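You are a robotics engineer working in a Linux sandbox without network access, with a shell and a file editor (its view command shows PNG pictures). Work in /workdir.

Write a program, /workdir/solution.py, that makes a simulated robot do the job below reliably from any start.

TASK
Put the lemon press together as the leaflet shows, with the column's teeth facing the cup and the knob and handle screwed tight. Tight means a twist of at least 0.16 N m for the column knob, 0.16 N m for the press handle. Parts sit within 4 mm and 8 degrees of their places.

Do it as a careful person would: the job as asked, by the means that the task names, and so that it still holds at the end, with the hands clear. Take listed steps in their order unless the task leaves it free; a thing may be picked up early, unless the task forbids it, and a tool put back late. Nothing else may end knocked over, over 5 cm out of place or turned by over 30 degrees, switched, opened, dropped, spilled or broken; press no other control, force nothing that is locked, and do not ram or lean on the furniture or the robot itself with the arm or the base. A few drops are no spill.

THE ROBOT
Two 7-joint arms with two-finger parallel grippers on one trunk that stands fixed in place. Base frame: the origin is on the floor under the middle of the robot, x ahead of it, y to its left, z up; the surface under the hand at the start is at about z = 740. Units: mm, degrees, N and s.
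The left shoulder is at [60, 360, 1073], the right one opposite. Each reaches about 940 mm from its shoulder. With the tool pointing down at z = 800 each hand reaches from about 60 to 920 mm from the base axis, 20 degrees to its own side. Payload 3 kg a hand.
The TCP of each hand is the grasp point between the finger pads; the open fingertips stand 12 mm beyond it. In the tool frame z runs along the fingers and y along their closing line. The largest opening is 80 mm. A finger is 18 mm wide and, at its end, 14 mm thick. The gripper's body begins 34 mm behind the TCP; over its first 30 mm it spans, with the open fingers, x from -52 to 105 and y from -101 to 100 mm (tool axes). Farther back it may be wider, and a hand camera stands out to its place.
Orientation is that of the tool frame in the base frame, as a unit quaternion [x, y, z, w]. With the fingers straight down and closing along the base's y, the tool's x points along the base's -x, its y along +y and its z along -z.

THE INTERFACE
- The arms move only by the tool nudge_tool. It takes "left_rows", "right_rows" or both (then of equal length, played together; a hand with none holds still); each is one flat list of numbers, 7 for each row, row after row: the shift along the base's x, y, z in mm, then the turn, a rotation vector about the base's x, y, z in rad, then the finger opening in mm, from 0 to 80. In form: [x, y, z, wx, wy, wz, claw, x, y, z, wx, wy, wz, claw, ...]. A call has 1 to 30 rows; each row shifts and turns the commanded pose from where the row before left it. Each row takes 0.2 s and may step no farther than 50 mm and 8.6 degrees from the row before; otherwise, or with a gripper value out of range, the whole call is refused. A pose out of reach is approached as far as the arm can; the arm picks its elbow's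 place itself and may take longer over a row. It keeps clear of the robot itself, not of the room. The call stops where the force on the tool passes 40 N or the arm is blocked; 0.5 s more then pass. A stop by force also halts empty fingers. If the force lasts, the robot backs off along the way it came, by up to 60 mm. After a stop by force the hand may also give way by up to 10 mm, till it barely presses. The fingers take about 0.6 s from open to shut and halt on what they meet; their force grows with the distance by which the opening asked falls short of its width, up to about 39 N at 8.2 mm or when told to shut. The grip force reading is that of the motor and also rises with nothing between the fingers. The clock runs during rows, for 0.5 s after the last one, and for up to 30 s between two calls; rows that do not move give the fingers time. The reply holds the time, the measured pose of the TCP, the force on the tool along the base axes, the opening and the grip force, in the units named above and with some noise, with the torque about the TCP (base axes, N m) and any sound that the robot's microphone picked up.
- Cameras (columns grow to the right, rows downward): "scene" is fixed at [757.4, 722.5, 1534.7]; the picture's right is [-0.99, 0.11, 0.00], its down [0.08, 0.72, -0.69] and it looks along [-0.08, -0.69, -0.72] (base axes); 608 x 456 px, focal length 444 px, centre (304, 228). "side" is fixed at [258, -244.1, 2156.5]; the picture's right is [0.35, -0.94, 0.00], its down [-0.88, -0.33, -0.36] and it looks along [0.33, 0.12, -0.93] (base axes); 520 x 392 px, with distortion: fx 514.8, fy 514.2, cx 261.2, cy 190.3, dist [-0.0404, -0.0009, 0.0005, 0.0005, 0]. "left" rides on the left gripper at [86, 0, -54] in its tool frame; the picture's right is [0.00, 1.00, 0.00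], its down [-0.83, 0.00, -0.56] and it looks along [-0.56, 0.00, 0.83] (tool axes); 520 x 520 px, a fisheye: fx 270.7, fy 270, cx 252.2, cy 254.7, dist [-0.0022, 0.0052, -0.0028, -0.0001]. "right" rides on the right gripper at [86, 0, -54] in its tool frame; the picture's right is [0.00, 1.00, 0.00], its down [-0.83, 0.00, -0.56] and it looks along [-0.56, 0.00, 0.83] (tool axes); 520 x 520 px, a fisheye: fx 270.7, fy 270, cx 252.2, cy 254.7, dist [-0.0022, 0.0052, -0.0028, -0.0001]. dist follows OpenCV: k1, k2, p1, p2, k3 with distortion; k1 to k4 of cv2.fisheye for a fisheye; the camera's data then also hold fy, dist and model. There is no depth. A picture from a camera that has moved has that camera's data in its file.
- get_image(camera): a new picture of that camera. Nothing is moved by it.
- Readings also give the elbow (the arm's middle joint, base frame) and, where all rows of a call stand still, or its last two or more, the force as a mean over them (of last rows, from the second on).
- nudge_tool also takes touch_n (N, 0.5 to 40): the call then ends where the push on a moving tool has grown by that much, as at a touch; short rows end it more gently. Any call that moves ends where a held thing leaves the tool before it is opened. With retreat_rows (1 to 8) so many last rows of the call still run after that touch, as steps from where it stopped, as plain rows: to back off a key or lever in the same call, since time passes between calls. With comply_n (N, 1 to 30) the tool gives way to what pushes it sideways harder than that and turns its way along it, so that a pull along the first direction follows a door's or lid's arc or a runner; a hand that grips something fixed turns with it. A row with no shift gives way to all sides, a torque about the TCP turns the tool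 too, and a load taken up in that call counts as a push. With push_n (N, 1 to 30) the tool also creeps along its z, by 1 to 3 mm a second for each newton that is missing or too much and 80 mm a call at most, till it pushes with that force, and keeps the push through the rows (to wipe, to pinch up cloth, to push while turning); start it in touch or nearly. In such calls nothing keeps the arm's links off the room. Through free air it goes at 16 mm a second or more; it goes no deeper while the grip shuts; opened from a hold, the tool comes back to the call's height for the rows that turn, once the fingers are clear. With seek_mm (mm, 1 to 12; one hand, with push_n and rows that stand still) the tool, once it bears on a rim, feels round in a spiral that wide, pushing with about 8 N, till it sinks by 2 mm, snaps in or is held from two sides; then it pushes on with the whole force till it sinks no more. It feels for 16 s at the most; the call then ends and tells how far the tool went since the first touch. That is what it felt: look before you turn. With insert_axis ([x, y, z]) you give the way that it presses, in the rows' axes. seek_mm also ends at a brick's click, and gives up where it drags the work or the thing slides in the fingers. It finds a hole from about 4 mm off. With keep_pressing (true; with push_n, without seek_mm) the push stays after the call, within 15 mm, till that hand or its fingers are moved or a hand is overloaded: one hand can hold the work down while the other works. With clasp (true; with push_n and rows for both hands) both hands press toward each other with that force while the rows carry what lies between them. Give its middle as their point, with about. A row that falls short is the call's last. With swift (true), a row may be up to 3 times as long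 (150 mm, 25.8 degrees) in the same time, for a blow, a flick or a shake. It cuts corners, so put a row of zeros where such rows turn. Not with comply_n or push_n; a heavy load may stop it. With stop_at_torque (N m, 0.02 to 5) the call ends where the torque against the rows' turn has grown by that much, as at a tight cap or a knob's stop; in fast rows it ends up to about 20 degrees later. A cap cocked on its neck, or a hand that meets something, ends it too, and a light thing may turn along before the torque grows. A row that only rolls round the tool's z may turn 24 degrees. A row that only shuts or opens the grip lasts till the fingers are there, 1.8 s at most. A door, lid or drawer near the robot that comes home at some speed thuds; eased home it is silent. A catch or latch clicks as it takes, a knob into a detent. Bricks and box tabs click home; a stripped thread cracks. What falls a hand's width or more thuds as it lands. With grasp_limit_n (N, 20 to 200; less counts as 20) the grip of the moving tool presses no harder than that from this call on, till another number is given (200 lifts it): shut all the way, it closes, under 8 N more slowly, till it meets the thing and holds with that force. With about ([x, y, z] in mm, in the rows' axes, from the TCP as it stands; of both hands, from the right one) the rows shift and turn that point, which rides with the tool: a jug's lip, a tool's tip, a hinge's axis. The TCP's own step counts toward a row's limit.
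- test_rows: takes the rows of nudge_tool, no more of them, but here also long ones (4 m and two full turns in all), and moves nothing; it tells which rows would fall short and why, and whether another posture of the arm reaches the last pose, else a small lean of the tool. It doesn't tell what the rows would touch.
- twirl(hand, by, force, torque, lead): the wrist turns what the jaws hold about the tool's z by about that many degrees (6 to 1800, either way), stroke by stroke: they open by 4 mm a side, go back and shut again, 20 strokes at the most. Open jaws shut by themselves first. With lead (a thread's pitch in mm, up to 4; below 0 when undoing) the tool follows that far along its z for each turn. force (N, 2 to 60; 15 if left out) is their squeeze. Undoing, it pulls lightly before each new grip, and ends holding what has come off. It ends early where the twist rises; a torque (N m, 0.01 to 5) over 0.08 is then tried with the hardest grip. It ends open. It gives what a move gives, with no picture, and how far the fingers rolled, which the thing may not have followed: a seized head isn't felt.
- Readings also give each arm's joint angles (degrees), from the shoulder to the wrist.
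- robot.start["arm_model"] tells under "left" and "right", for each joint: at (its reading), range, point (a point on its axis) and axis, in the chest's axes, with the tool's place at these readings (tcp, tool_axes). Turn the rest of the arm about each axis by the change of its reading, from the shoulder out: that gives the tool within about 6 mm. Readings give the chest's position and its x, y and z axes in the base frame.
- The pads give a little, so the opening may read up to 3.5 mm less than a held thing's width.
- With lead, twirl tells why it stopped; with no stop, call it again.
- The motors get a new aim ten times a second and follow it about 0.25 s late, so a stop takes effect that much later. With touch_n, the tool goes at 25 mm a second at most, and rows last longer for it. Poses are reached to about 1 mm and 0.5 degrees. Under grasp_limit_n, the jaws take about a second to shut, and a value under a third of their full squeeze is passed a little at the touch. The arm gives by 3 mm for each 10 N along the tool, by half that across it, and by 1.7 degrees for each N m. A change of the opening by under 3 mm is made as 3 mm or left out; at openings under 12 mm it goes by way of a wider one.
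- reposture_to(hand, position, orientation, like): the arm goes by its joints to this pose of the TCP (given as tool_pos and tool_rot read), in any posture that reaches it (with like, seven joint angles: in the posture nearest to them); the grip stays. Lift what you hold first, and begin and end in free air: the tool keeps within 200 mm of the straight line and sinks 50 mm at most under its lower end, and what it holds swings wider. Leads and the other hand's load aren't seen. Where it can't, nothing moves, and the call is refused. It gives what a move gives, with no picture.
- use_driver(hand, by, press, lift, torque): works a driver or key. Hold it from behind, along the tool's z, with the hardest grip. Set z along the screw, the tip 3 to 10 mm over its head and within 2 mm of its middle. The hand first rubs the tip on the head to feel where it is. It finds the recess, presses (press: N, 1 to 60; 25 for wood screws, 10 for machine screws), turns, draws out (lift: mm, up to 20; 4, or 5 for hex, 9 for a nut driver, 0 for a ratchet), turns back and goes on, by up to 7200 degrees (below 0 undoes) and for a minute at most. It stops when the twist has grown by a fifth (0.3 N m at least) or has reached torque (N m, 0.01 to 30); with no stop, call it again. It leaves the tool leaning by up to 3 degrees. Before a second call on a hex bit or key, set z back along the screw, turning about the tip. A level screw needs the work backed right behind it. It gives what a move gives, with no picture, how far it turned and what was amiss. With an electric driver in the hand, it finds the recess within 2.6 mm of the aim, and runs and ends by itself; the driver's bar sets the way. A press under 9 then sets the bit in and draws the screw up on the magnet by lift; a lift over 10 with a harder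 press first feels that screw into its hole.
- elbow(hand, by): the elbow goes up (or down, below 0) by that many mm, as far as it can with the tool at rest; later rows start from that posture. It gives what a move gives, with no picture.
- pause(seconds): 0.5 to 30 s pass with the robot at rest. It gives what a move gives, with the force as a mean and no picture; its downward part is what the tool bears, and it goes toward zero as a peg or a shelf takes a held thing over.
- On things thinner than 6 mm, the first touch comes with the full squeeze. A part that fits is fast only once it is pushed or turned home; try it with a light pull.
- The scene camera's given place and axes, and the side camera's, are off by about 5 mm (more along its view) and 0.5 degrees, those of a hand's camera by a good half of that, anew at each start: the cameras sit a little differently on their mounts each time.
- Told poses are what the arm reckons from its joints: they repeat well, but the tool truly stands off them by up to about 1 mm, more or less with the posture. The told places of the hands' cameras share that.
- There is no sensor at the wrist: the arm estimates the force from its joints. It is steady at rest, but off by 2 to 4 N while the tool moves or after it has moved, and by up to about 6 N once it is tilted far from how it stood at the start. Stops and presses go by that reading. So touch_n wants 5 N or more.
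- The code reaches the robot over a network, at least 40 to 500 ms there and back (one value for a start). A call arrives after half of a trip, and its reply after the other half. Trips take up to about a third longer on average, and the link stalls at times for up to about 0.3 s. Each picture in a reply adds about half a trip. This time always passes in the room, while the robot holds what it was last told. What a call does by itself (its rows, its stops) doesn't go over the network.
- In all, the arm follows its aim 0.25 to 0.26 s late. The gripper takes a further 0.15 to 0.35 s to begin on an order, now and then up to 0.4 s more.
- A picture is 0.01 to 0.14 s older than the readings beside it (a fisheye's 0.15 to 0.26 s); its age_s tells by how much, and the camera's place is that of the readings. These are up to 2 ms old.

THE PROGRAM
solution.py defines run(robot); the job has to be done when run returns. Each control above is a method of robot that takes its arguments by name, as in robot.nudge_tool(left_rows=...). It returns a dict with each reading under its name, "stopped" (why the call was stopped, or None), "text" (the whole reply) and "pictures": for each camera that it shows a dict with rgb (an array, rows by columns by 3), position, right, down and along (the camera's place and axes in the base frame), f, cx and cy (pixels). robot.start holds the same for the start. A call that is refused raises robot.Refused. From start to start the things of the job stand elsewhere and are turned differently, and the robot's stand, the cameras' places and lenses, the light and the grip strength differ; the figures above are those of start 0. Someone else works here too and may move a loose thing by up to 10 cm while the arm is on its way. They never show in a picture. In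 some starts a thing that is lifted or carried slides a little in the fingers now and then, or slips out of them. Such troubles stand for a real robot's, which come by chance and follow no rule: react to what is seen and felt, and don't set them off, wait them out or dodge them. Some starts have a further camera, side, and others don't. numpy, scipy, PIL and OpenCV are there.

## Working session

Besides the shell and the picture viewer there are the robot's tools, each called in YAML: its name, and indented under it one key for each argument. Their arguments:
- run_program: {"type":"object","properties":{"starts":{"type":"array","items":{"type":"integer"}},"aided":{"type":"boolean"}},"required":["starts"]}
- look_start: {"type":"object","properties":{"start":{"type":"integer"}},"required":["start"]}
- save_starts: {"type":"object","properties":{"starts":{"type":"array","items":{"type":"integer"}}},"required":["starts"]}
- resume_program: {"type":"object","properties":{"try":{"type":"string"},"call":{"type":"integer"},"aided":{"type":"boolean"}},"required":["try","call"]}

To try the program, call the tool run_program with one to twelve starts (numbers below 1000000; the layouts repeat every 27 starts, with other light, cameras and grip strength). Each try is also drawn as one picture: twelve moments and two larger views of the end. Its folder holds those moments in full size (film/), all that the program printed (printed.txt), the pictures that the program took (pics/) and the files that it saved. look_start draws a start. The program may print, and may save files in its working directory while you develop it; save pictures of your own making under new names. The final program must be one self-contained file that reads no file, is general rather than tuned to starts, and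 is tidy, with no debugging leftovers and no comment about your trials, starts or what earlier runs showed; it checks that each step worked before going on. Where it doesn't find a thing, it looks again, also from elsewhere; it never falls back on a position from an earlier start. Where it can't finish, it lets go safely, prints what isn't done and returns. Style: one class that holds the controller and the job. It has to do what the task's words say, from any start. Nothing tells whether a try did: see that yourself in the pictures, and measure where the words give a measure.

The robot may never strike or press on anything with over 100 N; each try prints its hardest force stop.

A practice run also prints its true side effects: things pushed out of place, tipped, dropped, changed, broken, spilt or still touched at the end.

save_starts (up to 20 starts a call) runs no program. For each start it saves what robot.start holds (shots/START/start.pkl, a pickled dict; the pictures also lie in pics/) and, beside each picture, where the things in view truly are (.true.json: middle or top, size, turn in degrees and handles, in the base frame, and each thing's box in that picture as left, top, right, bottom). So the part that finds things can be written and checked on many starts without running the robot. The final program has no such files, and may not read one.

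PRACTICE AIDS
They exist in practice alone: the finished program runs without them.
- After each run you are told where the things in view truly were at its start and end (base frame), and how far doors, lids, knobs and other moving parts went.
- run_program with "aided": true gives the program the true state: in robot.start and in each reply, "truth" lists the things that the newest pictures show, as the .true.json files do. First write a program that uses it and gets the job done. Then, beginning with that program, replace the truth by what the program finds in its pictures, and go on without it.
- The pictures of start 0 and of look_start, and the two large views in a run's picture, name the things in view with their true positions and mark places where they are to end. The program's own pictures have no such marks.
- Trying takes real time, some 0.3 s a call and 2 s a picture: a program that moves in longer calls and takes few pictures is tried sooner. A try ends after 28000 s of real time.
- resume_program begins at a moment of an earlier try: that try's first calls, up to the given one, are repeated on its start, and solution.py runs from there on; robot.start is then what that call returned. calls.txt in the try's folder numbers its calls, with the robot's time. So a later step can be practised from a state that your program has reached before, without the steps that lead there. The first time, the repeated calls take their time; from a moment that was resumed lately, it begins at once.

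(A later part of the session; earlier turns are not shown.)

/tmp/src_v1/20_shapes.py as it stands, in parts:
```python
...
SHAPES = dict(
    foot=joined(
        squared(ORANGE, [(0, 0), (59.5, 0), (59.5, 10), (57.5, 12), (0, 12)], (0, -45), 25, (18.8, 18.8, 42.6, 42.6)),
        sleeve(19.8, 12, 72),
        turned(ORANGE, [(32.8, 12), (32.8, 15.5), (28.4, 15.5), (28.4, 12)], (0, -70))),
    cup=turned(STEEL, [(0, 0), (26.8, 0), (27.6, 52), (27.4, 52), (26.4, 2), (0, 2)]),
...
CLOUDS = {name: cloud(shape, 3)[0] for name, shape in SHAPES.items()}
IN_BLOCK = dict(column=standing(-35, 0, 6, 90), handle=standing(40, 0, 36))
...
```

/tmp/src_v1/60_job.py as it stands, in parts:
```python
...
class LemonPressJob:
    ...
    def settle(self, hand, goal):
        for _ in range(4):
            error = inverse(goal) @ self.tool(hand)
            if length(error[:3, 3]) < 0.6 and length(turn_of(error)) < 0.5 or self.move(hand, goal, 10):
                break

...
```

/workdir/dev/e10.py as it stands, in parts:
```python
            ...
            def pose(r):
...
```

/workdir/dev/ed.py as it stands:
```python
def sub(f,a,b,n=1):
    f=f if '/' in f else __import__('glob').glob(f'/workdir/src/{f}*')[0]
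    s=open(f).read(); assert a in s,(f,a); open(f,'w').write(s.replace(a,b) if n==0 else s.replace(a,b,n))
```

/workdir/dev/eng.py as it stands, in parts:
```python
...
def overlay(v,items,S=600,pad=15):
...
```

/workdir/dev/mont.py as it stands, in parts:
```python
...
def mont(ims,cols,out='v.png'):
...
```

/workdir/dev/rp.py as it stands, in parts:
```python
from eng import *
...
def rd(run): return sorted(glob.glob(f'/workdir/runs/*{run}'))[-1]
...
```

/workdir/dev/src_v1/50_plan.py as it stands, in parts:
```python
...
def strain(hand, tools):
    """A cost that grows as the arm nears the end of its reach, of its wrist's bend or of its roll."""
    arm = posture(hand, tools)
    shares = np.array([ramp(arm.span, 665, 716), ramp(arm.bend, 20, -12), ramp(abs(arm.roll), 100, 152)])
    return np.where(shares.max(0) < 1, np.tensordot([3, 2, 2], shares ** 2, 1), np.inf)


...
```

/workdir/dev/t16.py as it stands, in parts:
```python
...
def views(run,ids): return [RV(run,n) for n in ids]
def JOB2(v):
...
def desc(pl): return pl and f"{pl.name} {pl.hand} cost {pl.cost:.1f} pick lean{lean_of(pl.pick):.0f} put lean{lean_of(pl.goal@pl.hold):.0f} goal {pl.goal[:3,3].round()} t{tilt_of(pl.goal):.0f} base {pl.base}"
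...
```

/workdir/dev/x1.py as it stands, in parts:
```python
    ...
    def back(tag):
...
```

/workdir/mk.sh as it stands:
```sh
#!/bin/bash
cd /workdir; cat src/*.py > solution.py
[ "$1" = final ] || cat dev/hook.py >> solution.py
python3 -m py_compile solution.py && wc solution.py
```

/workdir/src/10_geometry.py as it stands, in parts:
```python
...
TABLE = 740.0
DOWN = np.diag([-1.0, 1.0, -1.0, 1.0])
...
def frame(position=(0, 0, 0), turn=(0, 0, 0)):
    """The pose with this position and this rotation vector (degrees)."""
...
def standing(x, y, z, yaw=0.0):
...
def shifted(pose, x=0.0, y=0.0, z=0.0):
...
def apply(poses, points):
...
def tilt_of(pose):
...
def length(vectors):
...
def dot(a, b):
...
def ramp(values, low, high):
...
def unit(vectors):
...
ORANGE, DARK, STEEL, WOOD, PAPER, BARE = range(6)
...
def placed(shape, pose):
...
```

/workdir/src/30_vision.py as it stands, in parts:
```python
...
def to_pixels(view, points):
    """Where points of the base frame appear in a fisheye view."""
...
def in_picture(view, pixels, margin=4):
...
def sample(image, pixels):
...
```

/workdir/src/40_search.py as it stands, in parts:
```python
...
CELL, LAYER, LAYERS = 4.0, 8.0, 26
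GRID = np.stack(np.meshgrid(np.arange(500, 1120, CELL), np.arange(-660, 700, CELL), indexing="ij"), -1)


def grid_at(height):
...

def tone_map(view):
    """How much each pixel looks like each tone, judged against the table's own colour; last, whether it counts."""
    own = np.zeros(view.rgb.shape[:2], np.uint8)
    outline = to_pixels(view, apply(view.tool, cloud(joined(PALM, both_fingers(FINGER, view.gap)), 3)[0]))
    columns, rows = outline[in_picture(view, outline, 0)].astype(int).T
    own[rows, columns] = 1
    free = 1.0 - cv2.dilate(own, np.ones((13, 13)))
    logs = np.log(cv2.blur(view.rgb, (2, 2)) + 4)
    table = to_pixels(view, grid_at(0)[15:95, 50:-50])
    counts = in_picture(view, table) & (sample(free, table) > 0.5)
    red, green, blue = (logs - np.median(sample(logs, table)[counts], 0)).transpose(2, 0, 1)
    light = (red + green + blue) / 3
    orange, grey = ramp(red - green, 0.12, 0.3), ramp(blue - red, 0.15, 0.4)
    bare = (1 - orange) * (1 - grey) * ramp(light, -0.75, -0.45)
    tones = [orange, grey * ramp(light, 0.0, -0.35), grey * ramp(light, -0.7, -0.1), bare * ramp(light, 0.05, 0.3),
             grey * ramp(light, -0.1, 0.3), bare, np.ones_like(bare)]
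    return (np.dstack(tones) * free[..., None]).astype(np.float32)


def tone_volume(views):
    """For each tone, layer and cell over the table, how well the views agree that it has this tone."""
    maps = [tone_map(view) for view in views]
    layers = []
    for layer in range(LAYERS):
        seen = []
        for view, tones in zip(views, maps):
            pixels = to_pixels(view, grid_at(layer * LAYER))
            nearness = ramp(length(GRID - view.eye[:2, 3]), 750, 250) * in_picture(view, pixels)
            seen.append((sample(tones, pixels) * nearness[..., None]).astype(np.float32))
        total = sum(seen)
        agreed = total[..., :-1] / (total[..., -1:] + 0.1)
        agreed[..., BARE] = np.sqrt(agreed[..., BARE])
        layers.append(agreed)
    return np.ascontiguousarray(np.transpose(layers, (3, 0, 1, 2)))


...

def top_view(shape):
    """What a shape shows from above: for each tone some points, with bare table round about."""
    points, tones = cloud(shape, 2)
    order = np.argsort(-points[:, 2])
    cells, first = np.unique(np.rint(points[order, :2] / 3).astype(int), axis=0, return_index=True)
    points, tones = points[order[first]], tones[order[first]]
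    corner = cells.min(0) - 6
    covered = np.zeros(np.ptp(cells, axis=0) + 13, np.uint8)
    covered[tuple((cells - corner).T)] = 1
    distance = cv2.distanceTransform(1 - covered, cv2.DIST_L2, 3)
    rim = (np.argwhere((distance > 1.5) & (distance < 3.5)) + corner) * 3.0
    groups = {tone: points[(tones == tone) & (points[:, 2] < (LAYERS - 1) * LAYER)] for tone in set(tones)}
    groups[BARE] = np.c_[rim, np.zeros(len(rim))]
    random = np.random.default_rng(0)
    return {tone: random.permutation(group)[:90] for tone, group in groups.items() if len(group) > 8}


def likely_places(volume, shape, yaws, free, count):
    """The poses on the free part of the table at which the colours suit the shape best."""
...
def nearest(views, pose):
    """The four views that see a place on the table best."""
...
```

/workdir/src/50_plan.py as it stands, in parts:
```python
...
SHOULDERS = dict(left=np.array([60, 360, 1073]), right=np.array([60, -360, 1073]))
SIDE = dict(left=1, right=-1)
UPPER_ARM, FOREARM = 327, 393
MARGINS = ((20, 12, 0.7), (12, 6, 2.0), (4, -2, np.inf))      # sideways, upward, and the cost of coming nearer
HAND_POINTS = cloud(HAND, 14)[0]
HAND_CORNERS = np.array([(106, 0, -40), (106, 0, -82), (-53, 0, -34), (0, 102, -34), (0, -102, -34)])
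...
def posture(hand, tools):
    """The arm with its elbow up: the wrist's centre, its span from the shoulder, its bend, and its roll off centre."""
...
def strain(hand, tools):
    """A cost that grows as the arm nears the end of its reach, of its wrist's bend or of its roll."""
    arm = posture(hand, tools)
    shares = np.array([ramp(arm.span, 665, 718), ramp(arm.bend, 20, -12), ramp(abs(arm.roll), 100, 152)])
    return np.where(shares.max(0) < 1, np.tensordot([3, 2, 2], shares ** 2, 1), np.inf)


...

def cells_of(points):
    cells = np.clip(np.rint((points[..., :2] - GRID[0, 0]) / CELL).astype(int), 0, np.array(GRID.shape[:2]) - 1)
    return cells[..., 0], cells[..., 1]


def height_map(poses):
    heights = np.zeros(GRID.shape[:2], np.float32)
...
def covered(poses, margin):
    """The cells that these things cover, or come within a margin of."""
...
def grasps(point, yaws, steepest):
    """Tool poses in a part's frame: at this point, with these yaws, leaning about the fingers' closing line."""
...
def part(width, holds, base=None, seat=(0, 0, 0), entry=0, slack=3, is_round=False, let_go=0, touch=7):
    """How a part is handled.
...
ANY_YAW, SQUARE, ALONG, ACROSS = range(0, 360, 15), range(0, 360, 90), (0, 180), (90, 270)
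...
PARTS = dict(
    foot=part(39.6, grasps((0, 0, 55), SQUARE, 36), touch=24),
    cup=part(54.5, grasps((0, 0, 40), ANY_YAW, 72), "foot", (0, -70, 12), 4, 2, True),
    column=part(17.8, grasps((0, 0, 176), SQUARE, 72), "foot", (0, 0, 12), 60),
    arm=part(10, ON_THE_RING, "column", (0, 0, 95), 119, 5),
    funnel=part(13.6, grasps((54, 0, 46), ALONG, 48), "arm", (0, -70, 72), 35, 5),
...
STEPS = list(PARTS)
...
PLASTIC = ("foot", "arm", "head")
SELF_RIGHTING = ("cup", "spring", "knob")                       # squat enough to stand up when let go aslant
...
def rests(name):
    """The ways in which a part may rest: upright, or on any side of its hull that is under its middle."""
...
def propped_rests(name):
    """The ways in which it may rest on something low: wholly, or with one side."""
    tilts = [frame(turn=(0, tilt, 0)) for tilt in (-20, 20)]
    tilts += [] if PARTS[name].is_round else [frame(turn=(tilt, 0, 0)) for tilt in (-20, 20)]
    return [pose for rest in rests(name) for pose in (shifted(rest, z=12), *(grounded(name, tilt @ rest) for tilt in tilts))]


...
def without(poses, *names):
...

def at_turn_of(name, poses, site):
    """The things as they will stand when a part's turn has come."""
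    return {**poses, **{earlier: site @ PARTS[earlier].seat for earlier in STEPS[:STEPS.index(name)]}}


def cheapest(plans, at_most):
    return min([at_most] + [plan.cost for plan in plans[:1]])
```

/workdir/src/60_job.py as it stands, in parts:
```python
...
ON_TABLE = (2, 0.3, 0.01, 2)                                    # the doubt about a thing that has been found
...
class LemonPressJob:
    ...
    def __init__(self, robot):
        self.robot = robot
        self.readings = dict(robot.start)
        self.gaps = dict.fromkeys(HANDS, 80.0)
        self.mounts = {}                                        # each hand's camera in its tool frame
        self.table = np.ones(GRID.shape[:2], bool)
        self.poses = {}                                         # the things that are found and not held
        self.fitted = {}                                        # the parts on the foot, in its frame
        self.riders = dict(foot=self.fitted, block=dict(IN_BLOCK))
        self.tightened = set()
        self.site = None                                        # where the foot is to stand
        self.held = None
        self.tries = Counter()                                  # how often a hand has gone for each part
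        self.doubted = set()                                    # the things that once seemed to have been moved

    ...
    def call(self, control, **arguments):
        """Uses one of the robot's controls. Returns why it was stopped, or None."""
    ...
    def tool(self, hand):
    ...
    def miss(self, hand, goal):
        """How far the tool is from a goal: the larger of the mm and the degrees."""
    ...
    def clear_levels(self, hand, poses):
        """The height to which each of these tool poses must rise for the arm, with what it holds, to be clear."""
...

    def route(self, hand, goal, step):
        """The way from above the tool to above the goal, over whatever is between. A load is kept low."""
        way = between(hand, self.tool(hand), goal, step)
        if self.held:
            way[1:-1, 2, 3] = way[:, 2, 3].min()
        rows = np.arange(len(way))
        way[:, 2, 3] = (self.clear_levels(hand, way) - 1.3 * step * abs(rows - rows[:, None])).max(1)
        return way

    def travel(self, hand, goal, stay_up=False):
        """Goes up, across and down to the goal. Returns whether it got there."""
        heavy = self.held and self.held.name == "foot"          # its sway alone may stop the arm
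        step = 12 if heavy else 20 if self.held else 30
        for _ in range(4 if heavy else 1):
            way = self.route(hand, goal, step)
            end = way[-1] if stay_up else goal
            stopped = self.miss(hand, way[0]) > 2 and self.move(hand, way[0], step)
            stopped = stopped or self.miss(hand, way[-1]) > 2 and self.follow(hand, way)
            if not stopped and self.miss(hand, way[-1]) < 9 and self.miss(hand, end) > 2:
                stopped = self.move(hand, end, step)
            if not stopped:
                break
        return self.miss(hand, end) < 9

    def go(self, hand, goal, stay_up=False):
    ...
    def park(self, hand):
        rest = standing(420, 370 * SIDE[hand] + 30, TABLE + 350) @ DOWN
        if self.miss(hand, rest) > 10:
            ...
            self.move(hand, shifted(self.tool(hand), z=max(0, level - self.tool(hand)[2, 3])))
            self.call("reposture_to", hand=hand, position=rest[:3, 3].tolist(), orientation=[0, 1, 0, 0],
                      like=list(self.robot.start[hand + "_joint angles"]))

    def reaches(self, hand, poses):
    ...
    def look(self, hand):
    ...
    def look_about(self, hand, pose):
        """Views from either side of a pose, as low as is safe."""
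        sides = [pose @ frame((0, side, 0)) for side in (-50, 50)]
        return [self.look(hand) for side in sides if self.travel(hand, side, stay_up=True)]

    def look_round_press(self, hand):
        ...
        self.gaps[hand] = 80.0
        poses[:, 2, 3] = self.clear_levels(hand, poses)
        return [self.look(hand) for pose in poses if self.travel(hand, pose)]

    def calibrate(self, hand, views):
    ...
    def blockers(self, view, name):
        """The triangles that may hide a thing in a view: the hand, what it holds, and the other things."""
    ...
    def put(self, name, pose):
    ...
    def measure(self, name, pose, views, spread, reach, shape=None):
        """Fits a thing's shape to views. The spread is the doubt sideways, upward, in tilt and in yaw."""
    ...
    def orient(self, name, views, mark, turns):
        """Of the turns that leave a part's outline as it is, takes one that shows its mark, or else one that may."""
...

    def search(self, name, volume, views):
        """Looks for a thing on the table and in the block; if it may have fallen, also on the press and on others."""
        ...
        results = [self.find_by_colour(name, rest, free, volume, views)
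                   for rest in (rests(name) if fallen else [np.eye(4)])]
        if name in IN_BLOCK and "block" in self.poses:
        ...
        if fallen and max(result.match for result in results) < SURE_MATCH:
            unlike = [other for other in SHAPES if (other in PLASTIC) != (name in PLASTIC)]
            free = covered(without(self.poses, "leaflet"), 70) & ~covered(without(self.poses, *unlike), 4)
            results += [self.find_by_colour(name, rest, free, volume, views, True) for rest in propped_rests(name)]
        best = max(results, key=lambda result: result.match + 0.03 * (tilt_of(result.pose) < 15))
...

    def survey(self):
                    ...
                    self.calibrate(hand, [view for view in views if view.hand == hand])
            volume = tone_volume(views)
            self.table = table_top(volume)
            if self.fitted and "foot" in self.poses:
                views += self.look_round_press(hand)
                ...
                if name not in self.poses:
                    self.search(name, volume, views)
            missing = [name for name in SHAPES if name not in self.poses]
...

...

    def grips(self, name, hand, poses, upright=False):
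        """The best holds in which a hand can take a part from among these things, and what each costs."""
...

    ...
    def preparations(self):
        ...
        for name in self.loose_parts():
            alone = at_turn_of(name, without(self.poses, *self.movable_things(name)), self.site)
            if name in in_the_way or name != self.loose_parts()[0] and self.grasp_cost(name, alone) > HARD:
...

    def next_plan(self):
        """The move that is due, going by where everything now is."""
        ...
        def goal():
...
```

```bash
cd /workdir; export OMP_NUM_THREADS=1; python3 - <<'E'
import sys,re; sys.path.insert(0,'dev')
from ed import sub
sub('60','''        for _ in range(4 if heavy else 1):
            way = self.route(hand, goal, step)
''','''        for _ in range(4):
            self.unlock_elbow(hand)
            way = self.route(hand, goal, step)
''')
sub('60','''            if not stopped:
                break
        return self.miss(hand, end) < 9
''','''            if not (stopped and heavy or self.elbow_is_locked(hand)):
                break
        return self.miss(hand, end) < 9
''')
sub('60','''    def travel(self, hand, goal, stay_up=False):''','''    def reposture(self, hand, goal, angles):
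        self.call("reposture_to", hand=hand, position=goal[:3, 3].tolist(), like=[float(angle) for angle in angles],
                  orientation=Rotation.from_matrix(goal[:3, :3]).as_quat().tolist())

    def elbow_is_locked(self, hand):
        """Whether the elbow has snapped through at full stretch, so that rows cannot draw the hand back."""
        return self.readings[hand + "_joint angles"][3] < STRETCHED - 7

    def unlock_elbow(self, hand):
        if self.elbow_is_locked(hand):
            angles = np.array(self.readings[hand + "_joint angles"])
            self.reposture(hand, self.tool(hand), angles + (STRETCHED - angles[3]) * np.array([0, -1, 0, 2, 0, -1, 0]))

    def travel(self, hand, goal, stay_up=False):''')
sub('60','''            self.call("reposture_to", hand=hand, position=rest[:3, 3].tolist(), orientation=[0, 1, 0, 0],
                      like=list(self.robot.start[hand + "_joint angles"]))
''','''            self.reposture(hand, rest, self.robot.start[hand + "_joint angles"])
''')
sub('50','''UPPER_ARM, FOREARM = 327, 393
''','''UPPER_ARM, FOREARM = 327, 393
STRETCHED = 27                                                  # the elbow's reading at full reach
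''')
sub('60','''        sides = [pose @ frame((0, side, 0)) for side in (-50, 50)]
        return [self.look(hand) for side in sides if self.travel(hand, side, stay_up=True)]
''','''        sides = [self.within_reach(hand, pose @ frame((0, side, 0))) for side in (-50, 50)]
        return [self.look(hand) for side in sides if self.travel(hand, side, stay_up=True)]
''')
sub('60','''        poses[:, 2, 3] = self.clear_levels(hand, poses)
        return [self.look(hand) for pose in poses if self.travel(hand, pose)]
''','''        return [self.look(hand) for pose in poses if self.travel(hand, self.within_reach(hand, pose))]
''')
sub('60','''    def route(self, hand, goal, step):''','''    def within_reach(self, hand, pose):
        """The pose raised clear of everything, and drawn towards the shoulder till the arm is not at a stretch."""
        inward = unit((SHOULDERS[hand] - pose[:3, 3]) * [1, 1, 0])
        poses = np.array([shifted(pose, *distance * inward) for distance in range(0, 150, 8)])
        poses[:, 2, 3] = self.clear_levels(hand, poses)
        return poses[np.argmax(posture(hand, poses).span < 708)]

    def route(self, hand, goal, step):''')
sub('50','''ramp(arm.span, 665, 718)''','''ramp(arm.span, 665, 716)''')
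# consistent view of the future press
sub('50','''def at_turn_of(name, poses, site):
    """The things as they will stand when a part's turn has come."""
    return {**poses, **{earlier: site @ PARTS[earlier].seat for earlier in STEPS[:STEPS.index(name)]}}


''','')
sub('60','''    def grips(self, name, hand, poses, upright=False):''','''    def at_turn_of(self, name, poses, site):
        """The things as they will stand when a part's turn has come."""
        earlier = [other for other in STEPS[:STEPS.index(name)] if other not in self.fitted]
        return {**poses, **{other: site @ PARTS[other].seat for other in earlier}}

    def grips(self, name, hand, poses, upright=False):''')
s=open('src/60_job.py').read(); s=re.sub(r'(?<![\w.] )(?<!def )(?<!\.)at_turn_of\(','self.at_turn_of(',s); s=s.replace('= at_turn_of(','= self.at_turn_of('); open('src/60_job.py','w').write(s)
E
grep -n "at_turn_of" src/60_job.py; ./mk.sh; cd dev; ls ../runs/039_start48/v*.pkl | sed 's/.*v0*//; s/.pkl//' | tr '\n' ' '; echo;  ls ../runs/039_start49/v*.pkl | sed 's/.*v0*//; s/.pkl//' | tr '\n' ' '
```

```text
389:    def at_turn_of(self, name, poses, site):
458:                price += cheapest(self.seating_plans(name, self.at_turn_of(name, there, self.site)), 30)
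508:                cost += cheapest(self.seating_plans(name, self.at_turn_of(name, poses, site)), DETOUR[name])
546:            alone = self.at_turn_of(name, without(self.poses, *self.movable_things(name)), self.site)
 1579  9808 83601 solution.py
4 6 8 10 14 16 18 20 25 26 33 36 38 41 51 53 55 57 59 64 65 72 79 81 83 85 89 91 93 95 98 101 103 107 109 111 113 117 119 121 123 126 129 131 135 137 139 141 145 147 149 151 154 157 159 
4 6 8 10 14 16 18 20 25 26 33 35 39 45 47 52 53 60 64 68 75 77 82 83 89 95 97 99 101 105 107 109 111 115 117 119 121 125 127 129 131 135 137 140 142 146 148 150 152 
```

```bash
cd /workdir/dev; export OMP_NUM_THREADS=1; cat > t27.py <<'E'
"""offline search + plan for every drop"""
from t16 import *
import re
def events(run):
    L=open(rd(run)+'/log.txt').read()
    for m in re.finditer(r'^ *(\d+) .*!! the (\w+) slipped',L,re.M):
        n,name=int(m.group(1)),m.group(2)
        s=re.search(r'^ *(\d+) .*search '+name+' arr',L[m.end():],re.M)
        if not s: continue
        ids=[i for i in range(n,int(s.group(1))+1) if os.path.exists(f'{rd(run)}/v{i:04d}.pkl')]
        yield name,ids
def case(run,name,ids):
    V=views(run,ids); J=JOB2(V[-1]); J.poses.pop(name,None); return V,J
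def truth(V,name): return V[-1].truth.get(NAMES[name])
def mid(name,p): c=CLOUDS[name]; return apply(p,((c.min(0)+c.max(0))/2)[None])[0]
if __name__=='__main__':
  ims=[]
  for a in sys.argv[1:]:
    run,_,only=a.partition(':')
    for name,ids in events(run):
        if only and name!=only: continue
        V,J=case(run,name,ids); t=truth(V,name); vol=tone_volume(V[:8]); t0=time.time()
        om=J.measure; log=[]; J.measure=lambda *a:(log.append(om(*a)),log[-1])[1]
        J.search(name,vol,V); p=J.poses.get(name); dt=time.time()-t0; m=log[-1].match; best=max(r.match for r in log)
        out=f"{run} {name}@{ids[0]} true {t['centre']} t{t['tilt']} | {dt:.0f}s best {best:.2f} "
        if p is not None:
            out+=f"m{m:.2f} err {length(mid(name,p)-t['centre']):.0f} t{tilt_of(p):.0f} -> {desc(J.next_plan())}"
        print(out,flush=True)
        q=p if p is not None and length(mid(name,p)-t['centre'])<20 else standing(*t['centre'])@frame(-CLOUDS[name].mean(0))
        ims+=[overlay(v,[(placed(SHAPES[name],q),J.blockers(v,name))],300,30) for v in nearest(V,q)[:2]]
  mont(ims,4,'/workdir/v.png')
E
(python3 t27.py 039_start46:column 039_start48 039_start49 039_start51:handle 039_start45 039_start44:handle 2>&1 | cut -c1-220)
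```

```text
039_start46 column@179 true [590.0, -30.0, 787.0] t67 | 67s best 0.74 m0.74 err 1 t67 -> None
039_start48 column@79 true [710.0, 122.0, 841.0] t0 | 45s best 0.43 
039_start49 handle@95 true [740.0, 350.0, 797.0] t0 | 10s best 0.42 
039_start51 handle@667 true [882.0, 40.0, 753.0] t90 | 2s best 0.73 m0.73 err 1 t90 -> None
039_start45 handle@280 true [700.0, 295.0, 753.0] t90 | 2s best 0.63 m0.63 err 2 t88 -> spring left cost 10.7 pick lean24 put lean24 goal [631. 133. 881.] t0 base column
039_start44 handle@657 true [870.0, -426.0, 13.0] t90 | 13s best 0.42 
```

View /workdir/v.png

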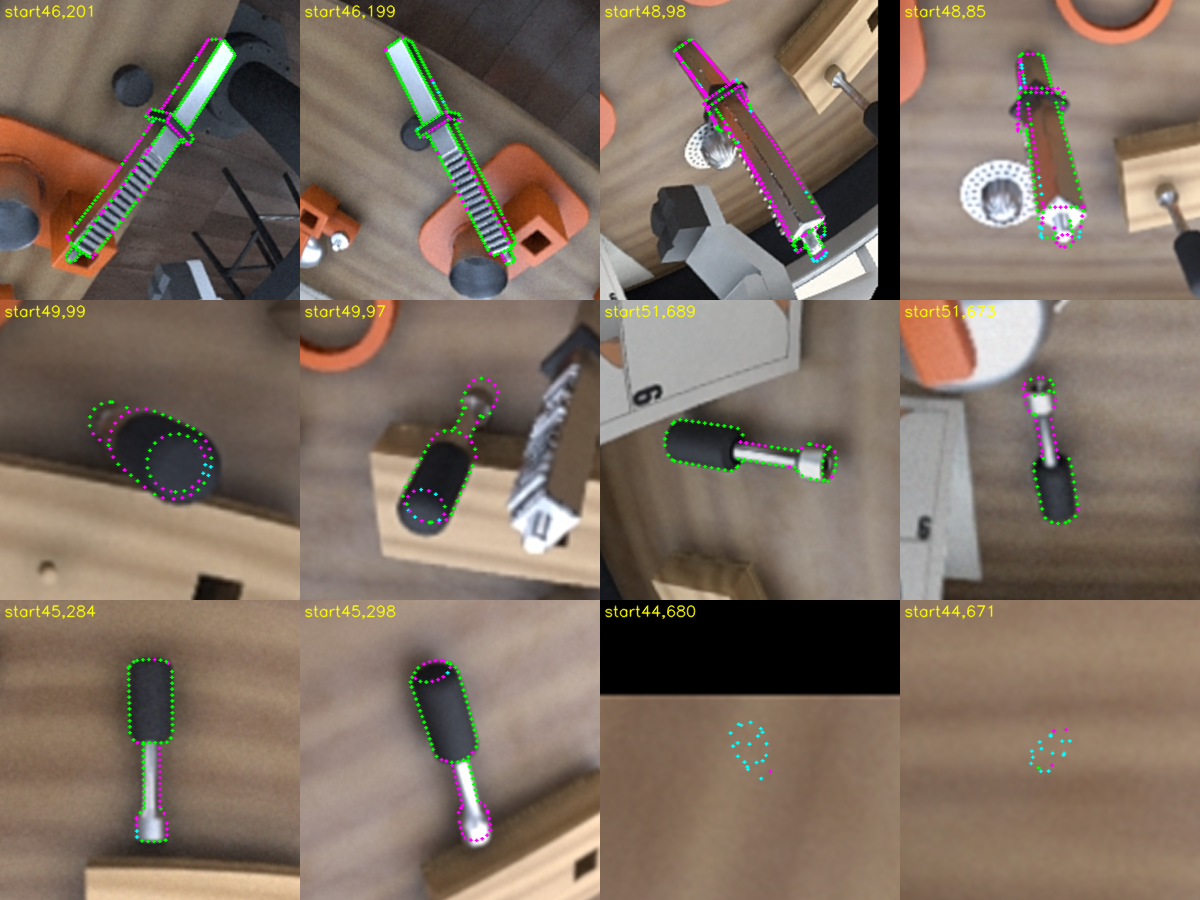

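```bash
cd /workdir/dev; export OMP_NUM_THREADS=1; cat > t28.py <<'E'
from t27 import *
for run in ('039_start48','039_start49'):
  for name,ids in events(run):
    for k in (0,):
        V,J=case(run,name,ids); vol=tone_volume(V[:8]); t=truth(V,name); print(run,name,t['centre'])
        for free in (J.table&~covered(J.poses,4), J.table&~covered(without(J.poses,'block',*PLASTIC),4)):
            ps=likely_places(vol,SHAPES[name],np.arange(0,360,8.) if name=='column' else np.zeros(1),free,8); print([tuple(p[:2,3].astype(int)) for p in ps])
        i,j=cells_of(np.array(t['centre']))
        print('steel',vol[STEEL,:,i-1:i+2,j-1:j+2].mean((1,2)).round(1)); print('dark',vol[DARK,:,i-1:i+2,j-1:j+2].mean((1,2)).round(1))
        for dx,dy,yaw in ((0,0,0),(10,0,10),(0,-12,-15),(12,12,20)):
            p=standing(t['centre'][0]+dx,t['centre'][1]+dy,TABLE,t['yaw']+yaw); r=J.measure(name,p,nearest(V,p),(8,0.1,0.01,7),20); r=J.measure(name,r.pose,nearest(V,p),ON_TABLE,6); print(dx,dy,yaw,round(r.match,2),end=' | ')
        print()
E
python3 t28.py 2>&1 | sed 's/np.int64//g'
```

```text
039_start48 column [710.0, 122.0, 841.0]
[((1020), (136)), ((1020), (140)), ((1020), (144)), ((968), (532)), ((1024), (232)), ((968), (532)), ((1020), (136)), ((1020), (232))]
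[((1020), (136)), ((1020), (140)), ((1020), (144)), ((968), (532)), ((1024), (232)), ((968), (532)), ((1020), (136)), ((1020), (232))]
steel [0.  0.  0.  0.  0.  0.  0.  0.  0.  0.  0.  0.  0.  0.  0.  0.  0.  0.  0.  0.  0.  0.1 0.2 0.7 0.9 0.8]
dark [0.  0.  0.  0.  0.  0.  0.1 0.2 0.3 0.4 0.1 0.  0.  0.  0.  0.  0.  0.  0.  0.  0.  0.  0.  0.  0.  0. ]
0 0 0 0.67 | 10 0 10 0.67 | 0 -12 -15 0.68 | 12 12 20 0.67 | 
039_start49 handle [740.0, 350.0, 797.0]
[((1004), (232)), ((988), (108)), ((1000), (208)), ((996), (256)), ((984), (132)), ((1004), (156)), ((1004), (180)), ((980), (156))]
[((1004), (232)), ((988), (108)), ((1000), (208)), ((996), (256)), ((984), (132)), ((1004), (156)), ((1004), (180)), ((980), (156))]
steel [0.1 0.4 0.3 0.  0.  0.  0.  0.  0.  0.  0.  0.  0.  0.1 0.4 0.6 0.3 0.2 0.2 0.2 0.2 0.3 0.3 0.3 0.1 0.2]
dark [0.  0.1 0.  0.1 0.1 0.1 0.2 0.4 0.8 1.  1.  1.  1.  1.  0.9 0.6 0.2 0.2 0.2 0.1 0.1 0.2 0.1 0.  0.  0.1]
0 0 0 0.76 | 10 0 10 0.75 | 0 -12 -15 0.76 | 12 12 20 0.76 | 
```

```bash
cd /workdir/dev; cat t9.py; echo ------; cat t10.py | head -30; ls /tmp/world*.pkl | wc -l
```

```text
from t7 import *
def offline(s):
    st=pickle.load(open(rundir(s)+'/start.pkl','rb')); J=LemonPressJob(Record(start=st)); V,T=getviews(s)
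    vol=tone_volume(V); J.table=table_top(vol); out=[]; om=J.measure; log=[]
    def meas(*a):
        r=om(*a); log.append(r); return r
    J.measure=meas
    for n in SEARCH_ORDER:
        log.clear(); J.search(n,vol,V)
        if n not in J.poses: out.append(f'{n[:4]} NONE {max(r.match for r in log[1::2]):.2f}'); continue
        p=J.poses[n]; tp=tpose(n,T[NAMES[n]]) if NAMES[n] in T else p
        wrong=[r.match for r in log[1::2] if length(r.pose[:2,3]-p[:2,3])>6 or abs(wrapped(yaw_of(r.pose)-yaw_of(p)))>8]
        e=length(p[:2,3]-tp[:2,3]); a=0 if n in ROUND else abs(wrapped(yaw_of(p)-yaw_of(tp)))
        out.append(f'{n[:4]} {100*max(r.match for r in log[1::2]):.0f}/{100*max(wrong+[0]):.0f}'+(f' ERR{e:.0f},{a:.0f}' if e>2.5 or a>2.5 else ''))
    del J.measure
    return J,out
if __name__=='__main__':
    for s in map(int,sys.argv[1:]):
        t0=time.time(); J,out=offline(s); print(s,f'{time.time()-t0:.0f}s','|'.join(out),flush=True)
        pickle.dump((J.poses,J.table),open(f'/tmp/world{s}.pkl','wb'))
------
from t9 import *
for s in (12,7):
    V,T=getviews(s); vol=tone_volume(V); poses,table=pickle.load(open(f'/tmp/world{s}.pkl','rb'))
    for n in ('cup','spring','knob'): poses.pop(n,None)
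    free = widened(height_map(poses) + ~table, 10) == 0
    print([(round(float(a),2),*p[:2,3].astype(int).tolist()) for a,p in likely_places(vol,LIDDED['cup'],np.zeros(1),free,12)], T['juice cup']['centre'])
    if s==12: mont([cv2.resize(i.astype(np.uint8),None,fx=3,fy=3) for i in (np.dstack([vol[STEEL,6],vol[DARK,6],free*.3])*255,np.dstack([vol[BARE,6],vol[BARE,0],vol[BARE,0]])*255)],1,'/workdir/v.png')
28
```

```bash
cd /workdir; export OMP_NUM_THREADS=1; python3 - <<'E'
import sys,re; sys.path.insert(0,'dev')
from ed import sub
s=open('src/40_search.py').read()
a=s.index('def tone_volume(views):'); b=s.index('def top_view(shape):')
s=s[:a]+'''def tone_volume(views, table, count=LAYERS):
    """For each tone, layer and cell, how well the views that see it against the table agree that it has this tone."""
    maps = [tone_map(view) for view in views]
    layers = []
    for height in np.arange(count) * LAYER:
        seen = []
        for view, tones in zip(views, maps):
            pixels, eye = to_pixels(view, grid_at(height)), view.eye[:2, 3]
            behind = eye + (GRID - eye) / (1 - height / (view.eye[2, 3] - TABLE))
            weight = ramp(length(GRID - eye), 750, 250) * in_picture(view, pixels) * table[cells_of(behind)]
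            seen.append((sample(tones, pixels) * weight[..., None]).astype(np.float32))
        total = sum(seen)
        agreed = total[..., :-1] / (total[..., -1:] + 0.1 + 0.5 * (height > 0))
        agreed[..., BARE] = np.sqrt(agreed[..., BARE])
        layers.append(agreed)
    return np.ascontiguousarray(np.transpose(layers, (3, 0, 1, 2)))


def table_top(views):
    """The cells of the grid that lie on the table."""
    bare = tone_volume(views, np.ones(GRID.shape[:2], bool), 1)[BARE, 0] > 0.85
    bare = cv2.erode(bare.astype(np.uint8), np.ones((3, 3)))
    outlines = cv2.findContours(bare, cv2.RETR_EXTERNAL, cv2.CHAIN_APPROX_SIMPLE)[0]
    corners = cv2.boxPoints(cv2.minAreaRect(max(outlines, key=cv2.contourArea)))
    return cv2.fillConvexPoly(bare * 0, np.rint(corners).astype(np.int32), 1) > 0


'''+s[b:]
cells='''def cells_of(points):
    cells = np.clip(np.rint((points[..., :2] - GRID[0, 0]) / CELL).astype(int), 0, np.array(GRID.shape[:2]) - 1)
    return cells[..., 0], cells[..., 1]


'''
s=s.replace('def tone_map(view):',cells+'def tone_map(view):')
open('src/40_search.py','w').write(s)
sub('50',cells,'')
sub('60','''            volume = tone_volume(views)
            self.table = table_top(volume)
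''','''            self.table = table_top(views)
            volume = tone_volume(views, self.table)
''')
sub('60','''            unlike = [other for other in SHAPES if (other in PLASTIC) != (name in PLASTIC)]
            free = covered(without(self.poses, "leaflet"), 70) & ~covered(without(self.poses, *unlike), 4)
''','''            unlike = [other for other in SHAPES if (other in PLASTIC) != (name in PLASTIC)]
            free = covered(without(self.poses, "leaflet"), 70) & ~covered(without(self.poses, "block", *unlike), 4)
''')
sub('50','''for pose in (shifted(rest, z=12), *''','''for pose in (shifted(rest, z=6), *''')
sub('dev/t9.py','vol=tone_volume(V); J.table=table_top(vol)','J.table=table_top(V); vol=tone_volume(V,J.table)')
for f in ('t27','t16'): sub(f'dev/{f}.py','tone_volume(V[:8])','tone_volume(V[:8],J.table)')
E
./mk.sh; cd dev; (python3 t27.py 039_start48 039_start49 039_start51 039_start45 039_start46 039_start50 039_start47:column 039_start44:strainer 039_start44:spring 038_start36 031_start38 2>&1 | cut -c1-220) > /tmp/a.txt & python3 t9.py $(seq 0 26) > /tmp/b.txt; wait; cat /tmp/a.txt; cut -c1-230 /tmp/b.txt
```

```text
 1581  9847 83855 solution.py
039_start48 column@79 true [710.0, 122.0, 841.0] t0 | 10s best 0.67 m0.67 err 0 t0 -> column left cost 0.2 pick lean0 put lean0 goal [620. -28. 753.] t0 base foot
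039_start49 handle@95 true [740.0, 350.0, 797.0] t0 | 2s best 0.75 m0.75 err 1 t0 -> cup left cost 4.4 pick lean24 put lean24 goal [632.  78. 753.] t0 base foot
039_start51 knob@396 true [613.0, 20.0, 960.0] t1 | 2s best 0.89 m0.88 err 1 t1 -> knob left cost 1.3 pick lean1 put lean0 goal [611.  21. 950.] t0 base column
039_start51 handle@667 true [882.0, 40.0, 753.0] t90 | 3s best 0.73 m0.73 err 1 t90 -> None
039_start45 handle@280 true [700.0, 295.0, 753.0] t90 | 3s best 0.63 m0.63 err 2 t88 -> spring left cost 10.7 pick lean24 put lean24 goal [631. 133. 881.] t0 base column
039_start46 cup@96 true [711.0, 510.0, 766.0] t0 | 3s best 0.77 m0.77 err 1 t0 -> cup left cost 0.0 pick lean0 put lean0 goal [680.  55. 753.] t0 base foot
039_start46 column@179 true [590.0, -30.0, 787.0] t67 | 60s best 0.74 m0.74 err 1 t67 -> None
039_start50 cup@37 true [755.0, 454.0, 766.0] t0 | 3s best 0.81 m0.81 err 1 t0 -> cup left cost 0.0 pick lean0 put lean0 goal [683. -21. 752.] t0 base foot
039_start50 strainer@246 true [748.0, -180.0, 758.0] t0 | 11s best 0.78 m0.78 err 0 t0 -> strainer right cost 3.4 pick lean12 put lean14 goal [684. -22. 850.] t2 base funnel
039_start50 spring@327 true [760.0, -282.0, 758.0] t180 | 2s best 0.72 m0.72 err 2 t179 -> None
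039_start47 column@105 true [880.0, 243.0, 847.0] t0 | 9s best 0.75 m0.75 err 2 t0 -> column left cost 1.6 pick lean24 put lean24 goal [723.  22. 753.] t0 base foot
039_start44 strainer@254 true [768.0, -100.0, 758.0] t0 | 14s best 0.86 m0.86 err 1 t0 -> strainer right cost 4.2 pick lean12 put lean13 goal [680.  32. 849.] t1 base funnel
039_start44 spring@369 true [611.0, 22.0, 880.0] t2 | 11s best 0.61 m0.59 err 2 t1 -> spring right cost 12.2 pick lean47 put lean47 goal [612.  22. 881.] t1 base column
038_start36 cup@38 true [668.0, 209.0, 774.0] t22 | 12s best 0.79 m0.79 err 2 t22 -> cup left cost 1.7 pick lean22 put lean0 goal [705. 450. 740.] t0 base None
031_start38 cup@100 true [545.0, -2.0, 767.0] t91 | 13s best 0.43 
0 18s leaf NONE 0.32|foot 75/37|bloc NONE 0.43|arm 83/66|head 78/36|stra 83/38|funn 76/29|cup 81/39|colu NONE 0.27|hand NONE 0.37|spri 73/36|knob 96/71
1 17s leaf NONE 0.38|foot 62/40|bloc 74/51|arm 74/59|head 74/35|stra 82/41|funn 74/69|cup 73/37|colu 29/29 ERR2,3|hand 52/52 ERR3,0|spri 61/39 ERR3,0|knob 94/56
2 16s leaf NONE 0.31|foot 69/37|bloc 80/56|arm 84/68|head 77/40|stra 83/39|funn 73/69|cup 84/39|colu 35/35|hand 44/44|spri 71/33|knob 96/70
3 17s leaf NONE 0.37|foot 71/42|bloc 76/44|arm 82/69|head 77/36|stra 75/35|funn 73/40|cup 75/36|colu 29/29|hand 44/44 ERR3,0|spri 67/39|knob 94/50
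4 23s leaf 69/59 ERR3,0|foot 65/38|bloc 79/49|arm 84/69|head 70/37|stra 80/44|funn 67/64|cup 82/32|colu 34/34|hand 45/45|spri 62/36|knob 88/53
5 21s leaf NONE 0.31|foot 69/49|bloc 75/31|arm 81/66|head 78/38|stra 83/40|funn 76/40|cup 77/39|colu 33/33|hand 39/39|spri 67/36|knob 95/26
6 17s leaf NONE 0.30|foot 68/36|bloc NONE 0.34|arm 85/71|head 61/39|stra 76/35|funn 61/57|cup 76/32|colu NONE 0.28|hand NONE 0.32|spri 69/37|knob 83/72
7 20s leaf NONE 0.24|foot 63/32 ERR3,0|bloc 79/46|arm 85/68|head 72/32|stra 79/34|funn 68/27|cup NONE 0.36|colu 30/30|hand 43/43|spri 69/32 ERR3,0|knob 91/67
8 18s leaf NONE 0.29|foot 65/39|bloc 71/48|arm 74/62|head 75/35|stra 84/40|funn 74/70|cup 78/37|colu 32/32|hand 42/42|spri 66/37|knob 92/28
9 20s leaf NONE 0.35|foot 68/36|bloc 82/59|arm 84/69|head 74/33|stra 77/36|funn 67/34|cup 76/34|colu 32/32|hand 41/41|spri 71/32|knob 92/30
10 20s leaf 66/26|foot 67/36|bloc 77/53|arm 81/67|head 66/32 ERR3,1|stra 76/42|funn 67/65|cup 79/29|colu 33/33|hand 48/48|spri 63/33|knob 92/52
11 19s leaf NONE 0.39|foot 68/42|bloc 82/54|arm 88/71|head 75/42|stra 80/45|funn 73/69|cup 85/41|colu 37/37|hand 42/42|spri 70/41|knob 91/43
12 20s leaf NONE 0.36|foot 62/30|bloc 75/51|arm 82/66|head 72/36|stra 68/38|funn 71/67|cup NONE 0.34|colu 32/32|hand 35/35|spri 66/31|knob 82/73
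13 17s leaf NONE 0.34|foot 62/38|bloc 75/53|arm 80/62|head 74/36|stra 75/41|funn 71/68|cup 79/39 ERR3,0|colu 31/31|hand 35/35|spri 65/29|knob 89/63
14 17s leaf NONE 0.39|foot 69/40|bloc 80/61|arm 86/73|head 78/38|stra 82/34|funn 73/69|cup 85/35|colu 33/33|hand 49/49|spri 72/49|knob 92/72
15 23s leaf NONE 0.35|foot 67/38|bloc 78/54|arm 83/66|head 73/39|stra 77/44|funn 74/71|cup 83/38|colu 34/34|hand 49/49|spri 71/34|knob 90/63
16 17s leaf NONE 0.27|foot 60/38|bloc NONE 0.35|arm 74/60|head 67/34 ERR3,0|stra 55/40 ERR4,0|funn 62/34 ERR4,0|cup 73/31|colu NONE 0.25|hand NONE 0.35|spri 63/30|knob 80/30 ERR3,0
17 18s leaf NONE 0.30|foot 67/38|bloc 79/54|arm 83/67|head 70/34 ERR3,1|stra 76/35|funn 68/28|cup 78/32|colu 34/34|hand 51/51|spri 63/38 ERR3,0|knob 93/69
18 19s leaf NONE 0.29|foot 75/45|bloc 82/58|arm 87/70|head 75/38|stra 86/39|funn 74/69|cup 85/37|colu 36/36|hand 54/54|spri 69/47|knob 93/67
19 19s leaf NONE 0.34|foot 67/37|bloc 77/52|arm 84/69|head 81/39|stra 78/39|funn 73/70|cup 83/38|colu 35/35|hand 47/47|spri 69/37|knob 91/70
20 23s leaf NONE 0.31|foot 72/52|bloc NONE 0.33|arm 81/65|head 75/36|stra 83/40|funn 72/68|cup 75/37|colu NONE 0.27|hand NONE 0.32|spri 65/37|knob 94/67
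21 24s leaf NONE 0.27|foot 63/32|bloc 80/55|arm 79/66|head 70/33|stra 78/33|funn 60/29|cup 78/31|colu 32/32|hand 39/39|spri 58/31|knob 85/47
22 23s leaf NONE 0.42|foot 78/47|bloc 83/51|arm 86/69|head 74/39|stra 81/39|funn 75/70|cup NONE 0.36|colu 32/32|hand 46/46|spri 73/40|knob 91/38
23 24s leaf 65/32|foot 68/41|bloc NONE 0.22|arm 85/66|head 75/43 ERR3,0|stra 84/40|funn 71/67|cup 85/27|colu NONE 0.33|hand NONE 0.30|spri 69/30|knob 91/68
24 20s leaf 69/36 ERR4,0|foot 65/46|bloc NONE 0.23|arm 82/65|head 76/38|stra 78/41|funn 73/68|cup 74/27|colu NONE 0.28|hand NONE 0.32|spri 63/33|knob 96/30
25 17s leaf NONE 0.25|foot 63/42|bloc 83/58|arm 78/67|head 72/38|stra 82/36|funn 73/70|cup NONE 0.34|colu 34/34|hand 47/47|spri 70/39|knob 90/73
26 16s leaf NONE 0.31|foot 73/44|bloc 78/49|arm 82/68|head 77/34|stra 80/33|funn 72/68|cup 79/36|colu 28/28|hand 52/52|spri 65/35|knob 94/71
```

```bash
cd /workdir; export OMP_NUM_THREADS=1; python3 - <<'E'
import sys,re; sys.path.insert(0,'dev')
from ed import sub
sub('40','''def tone_volume(views, table, count=LAYERS):
    """For each tone, layer and cell, how well the views that see it against the table agree that it has this tone."""
''','''def tone_volume(views, ground=ANYWHERE, count=LAYERS):
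    """For each tone, layer and cell, how well the views that see it against this ground agree on that tone."""
''')
sub('40','* table[cells_of(behind)]','* ground[cells_of(behind)]')
sub('40',' + 0.1 + 0.5 * (height > 0))',' + 0.1 + 0.5 * (ground is not ANYWHERE))')
sub('40','tone_volume(views, np.ones(GRID.shape[:2], bool), 1)','tone_volume(views, count=1)')
sub('40','''indexing="ij"), -1)
''','''indexing="ij"), -1)
ANYWHERE = np.ones(GRID.shape[:2], bool)
''')
sub('60','self.table = np.ones(GRID.shape[:2], bool)','self.table = ANYWHERE')
sub('60','volume = tone_volume(views, self.table)','volumes = tone_volume(views), tone_volume(views, self.table)')
sub('60','self.search(name, volume, views)','self.search(name, volumes, views)')
sub('60','def search(self, name, volume, views)','def search(self, name, volumes, views)')
sub('60','''                   for rest in (rests(name) if fallen else [np.eye(4)])]''','''                   for rest in (rests(name) if fallen else [np.eye(4)]) for volume in volumes]''')
sub('60','free, volume, views, True)','free, volumes[1], views, True)')
sub('dev/t9.py','vol=tone_volume(V,J.table)','vol=tone_volume(V),tone_volume(V,J.table)')
for f in ('t27','t16'): sub(f'dev/{f}.py','tone_volume(V[:8],J.table)','tone_volume(V[:8]),tone_volume(V[:8],J.table)')
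E
./mk.sh; cd dev; (python3 t27.py 039_start48 039_start49 039_start46:column 038_start36 031_start38 2>&1 | cut -c1-220;  python3 t9.py $(seq 18 26)) > /tmp/a.txt & python3 t9.py $(seq 0 17) > /tmp/b.txt; wait; grep -v "^[0-9]* " /tmp/a.txt; cat /tmp/a.txt /tmp/b.txt | grep -c "^[0-9]* "; grep -h NONE /tmp/a.txt /tmp/b.txt | cut -c1-230; grep -ho "[a-z]* *[0-9/]* ERR[0-9,]*" /tmp/a.txt /tmp/b.txt | tr '\n' ';'
```

```text
 1582  9852 83915 solution.py
Still running in the background as job /tmp/bash_jobs.1000/07a887a81afa (pid 9168).
```

```bash
J=/tmp/bash_jobs.1000/07a887a81afa; for i in $(seq 100); do [ -f $J/rc ] && break; sleep 5; done; cat $J/stdout $J/stderr
```

```text
 1582  9852 83915 solution.py
039_start48 column@79 true [710.0, 122.0, 841.0] t0 | 16s best 0.67 m0.67 err 0 t0 -> column left cost 0.2 pick lean0 put lean0 goal [620. -28. 753.] t0 base foot
039_start49 handle@95 true [740.0, 350.0, 797.0] t0 | 5s best 0.75 m0.75 err 1 t0 -> cup left cost 4.4 pick lean24 put lean24 goal [632.  78. 753.] t0 base foot
039_start46 column@179 true [590.0, -30.0, 787.0] t67 | 71s best 0.74 m0.74 err 1 t67 -> None
038_start36 cup@38 true [668.0, 209.0, 774.0] t22 | 21s best 0.79 m0.79 err 2 t22 -> cup left cost 1.7 pick lean22 put lean0 goal [705. 450. 740.] t0 base None
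031_start38 cup@100 true [545.0, -2.0, 767.0] t91 | 7s best 0.71 m0.70 err 1 t88 -> cup right cost 3.4 pick lean28 put lean60 goal [701.  41. 753.] t0 base foot
27
leaf 71/55 ERR4,0;leaf 66/52 ERR3,0;head 75/43 ERR3,0;colu 33/33 ERR3,0;leaf 69/53 ERR4,0;colu 29/29 ERR2,3;hand 52/52 ERR3,0;spri 61/39 ERR3,0;leaf 72/56 ERR3,0;leaf 64/49 ERR4,1;leaf 69/62 ERR3,0;leaf 73/71 ERR4,0;leaf 64/56 ERR4,0;foot 63/32 ERR3,0;cup 81/30 ERR3,0;spri 69/36 ERR3,0;head 66/32 ERR3,1;leaf 70/66 ERR6,0;cup 79/32 ERR3,0;leaf 61/45 ERR3,0;leaf 67/54 ERR4,0;bloc 69/47 ERR3,0;head 67/34 ERR3,0;stra 55/40 ERR4,0;funn 62/34 ERR4,0;colu 30/30 ERR4,1;knob 80/33 ERR3,0;head 70/33 ERR3,1;spri 63/39 ERR3,0;
```

```bash
cd /workdir; export OMP_NUM_THREADS=1; python3 - <<'E'
import sys,re; sys.path.insert(0,'dev')
from ed import sub
sub('50','''def grasps(point, yaws, steepest):
    """Tool poses in a part's frame: at this point, with these yaws, leaning about the fingers' closing line."""
    return np.array([standing(*point, yaw) @ DOWN @ frame(turn=(0, lean, 0))
                     for yaw in yaws for lean in range(-steepest, steepest + 1, 12)])
''','''def grasps(point, yaws, most, least=0):
    """Tool poses in a part's frame: at this point, with these yaws, leaning so far about the fingers' closing line."""
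    return np.array([standing(*point, yaw) @ DOWN @ frame(turn=(0, lean, 0))
                     for yaw in yaws for lean in range(-most, most + 1, 12) if abs(lean) >= least])


def on_axis(yaws, *spans):
    """The same at several heights, each with its span of leans. Those of 72 degrees and more suit a lying part."""
    return np.concatenate([grasps((0, 0, height), yaws, most, least) for height, least, most in spans])
''')
sub('50','grasps((0, 0, 40), ANY_YAW, 72)','on_axis(ANY_YAW, (40, 0, 72), (26, 72, 120), (12, 120, 180))')
sub('50','grasps((0, 0, 176), SQUARE, 72)','on_axis(SQUARE, (176, 0, 72), (110, 72, 120), (55, 84, 108))')
sub('50','grasps((0, 0, 33), ANY_YAW, 72)','on_axis(ANY_YAW, (33, 0, 72), (18, 84, 120))')
sub('50','grasps((0, 0, 16), ANY_YAW, 72)','on_axis(ANY_YAW, (16, 0, 60), (9, 72, 120), (4, 132, 180))')
sub('50','grasps((0, 0, 100), ANY_YAW, 72)','on_axis(ANY_YAW, (100, 0, 72), (80, 72, 120))')
sub('50','''    """The ways in which a part may be set down: upright and, if it lies, also aslant or as it is."""''','''    """The ways in which a part may be set down: upright and, if it has fallen over, also part of the way up."""''')
sub('50','''    tilts = (tilt, 28) if name in SELF_RIGHTING else (tilt,)
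''','''    tilts = (90, 28) if name in SELF_RIGHTING else (90,) if name in IN_BLOCK else (tilt,)
''')
sub('60','''                self.orient(name, views, mouth, [np.eye(4), frame((0, 0, 52), (180, 0, 0))])
''','''                self.orient(name, views, mouth, [np.eye(4), frame((0, 0, 52), (180, 0, 0))])
            if name == "spring" and dot(result.pose[:3, 2], (-1, 0, 2)) < 0:        # either end will do as its top
                self.put(name, result.pose @ frame((0, 0, 35.2), (180, 0, 0)))
''')
E
./mk.sh; cd dev; (python3 t27.py 039_start46:column  2>&1 | cut -c1-220) > /tmp/a.txt & python3 t27.py 039_start51:handle 039_start50:spring 031_start38 | cut -c1-220; wait; cat /tmp/a.txt
```

```text
 1589  9952 84536 solution.py
039_start51 handle@667 true [882.0, 40.0, 753.0] t90 | 15s best 0.73 m0.73 err 1 t90 -> None
039_start50 spring@327 true [760.0, -282.0, 758.0] t180 | 11s best 0.72 m0.72 err 2 t1 -> spring right cost 12.0 pick lean1 put lean0 goal [ 605. -300.  740.] t0 base None
031_start38 cup@100 true [545.0, -2.0, 767.0] t91 | 16s best 0.71 m0.70 err 1 t88 -> cup right cost 3.4 pick lean28 put lean60 goal [701.  41. 753.] t0 base foot
039_start46 column@179 true [590.0, -30.0, 787.0] t67 | 179s best 0.74 m0.74 err 1 t67 -> column right cost 5.0 pick lean5 put lean72 goal [ 630. -125.  740.] t0 base None
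```

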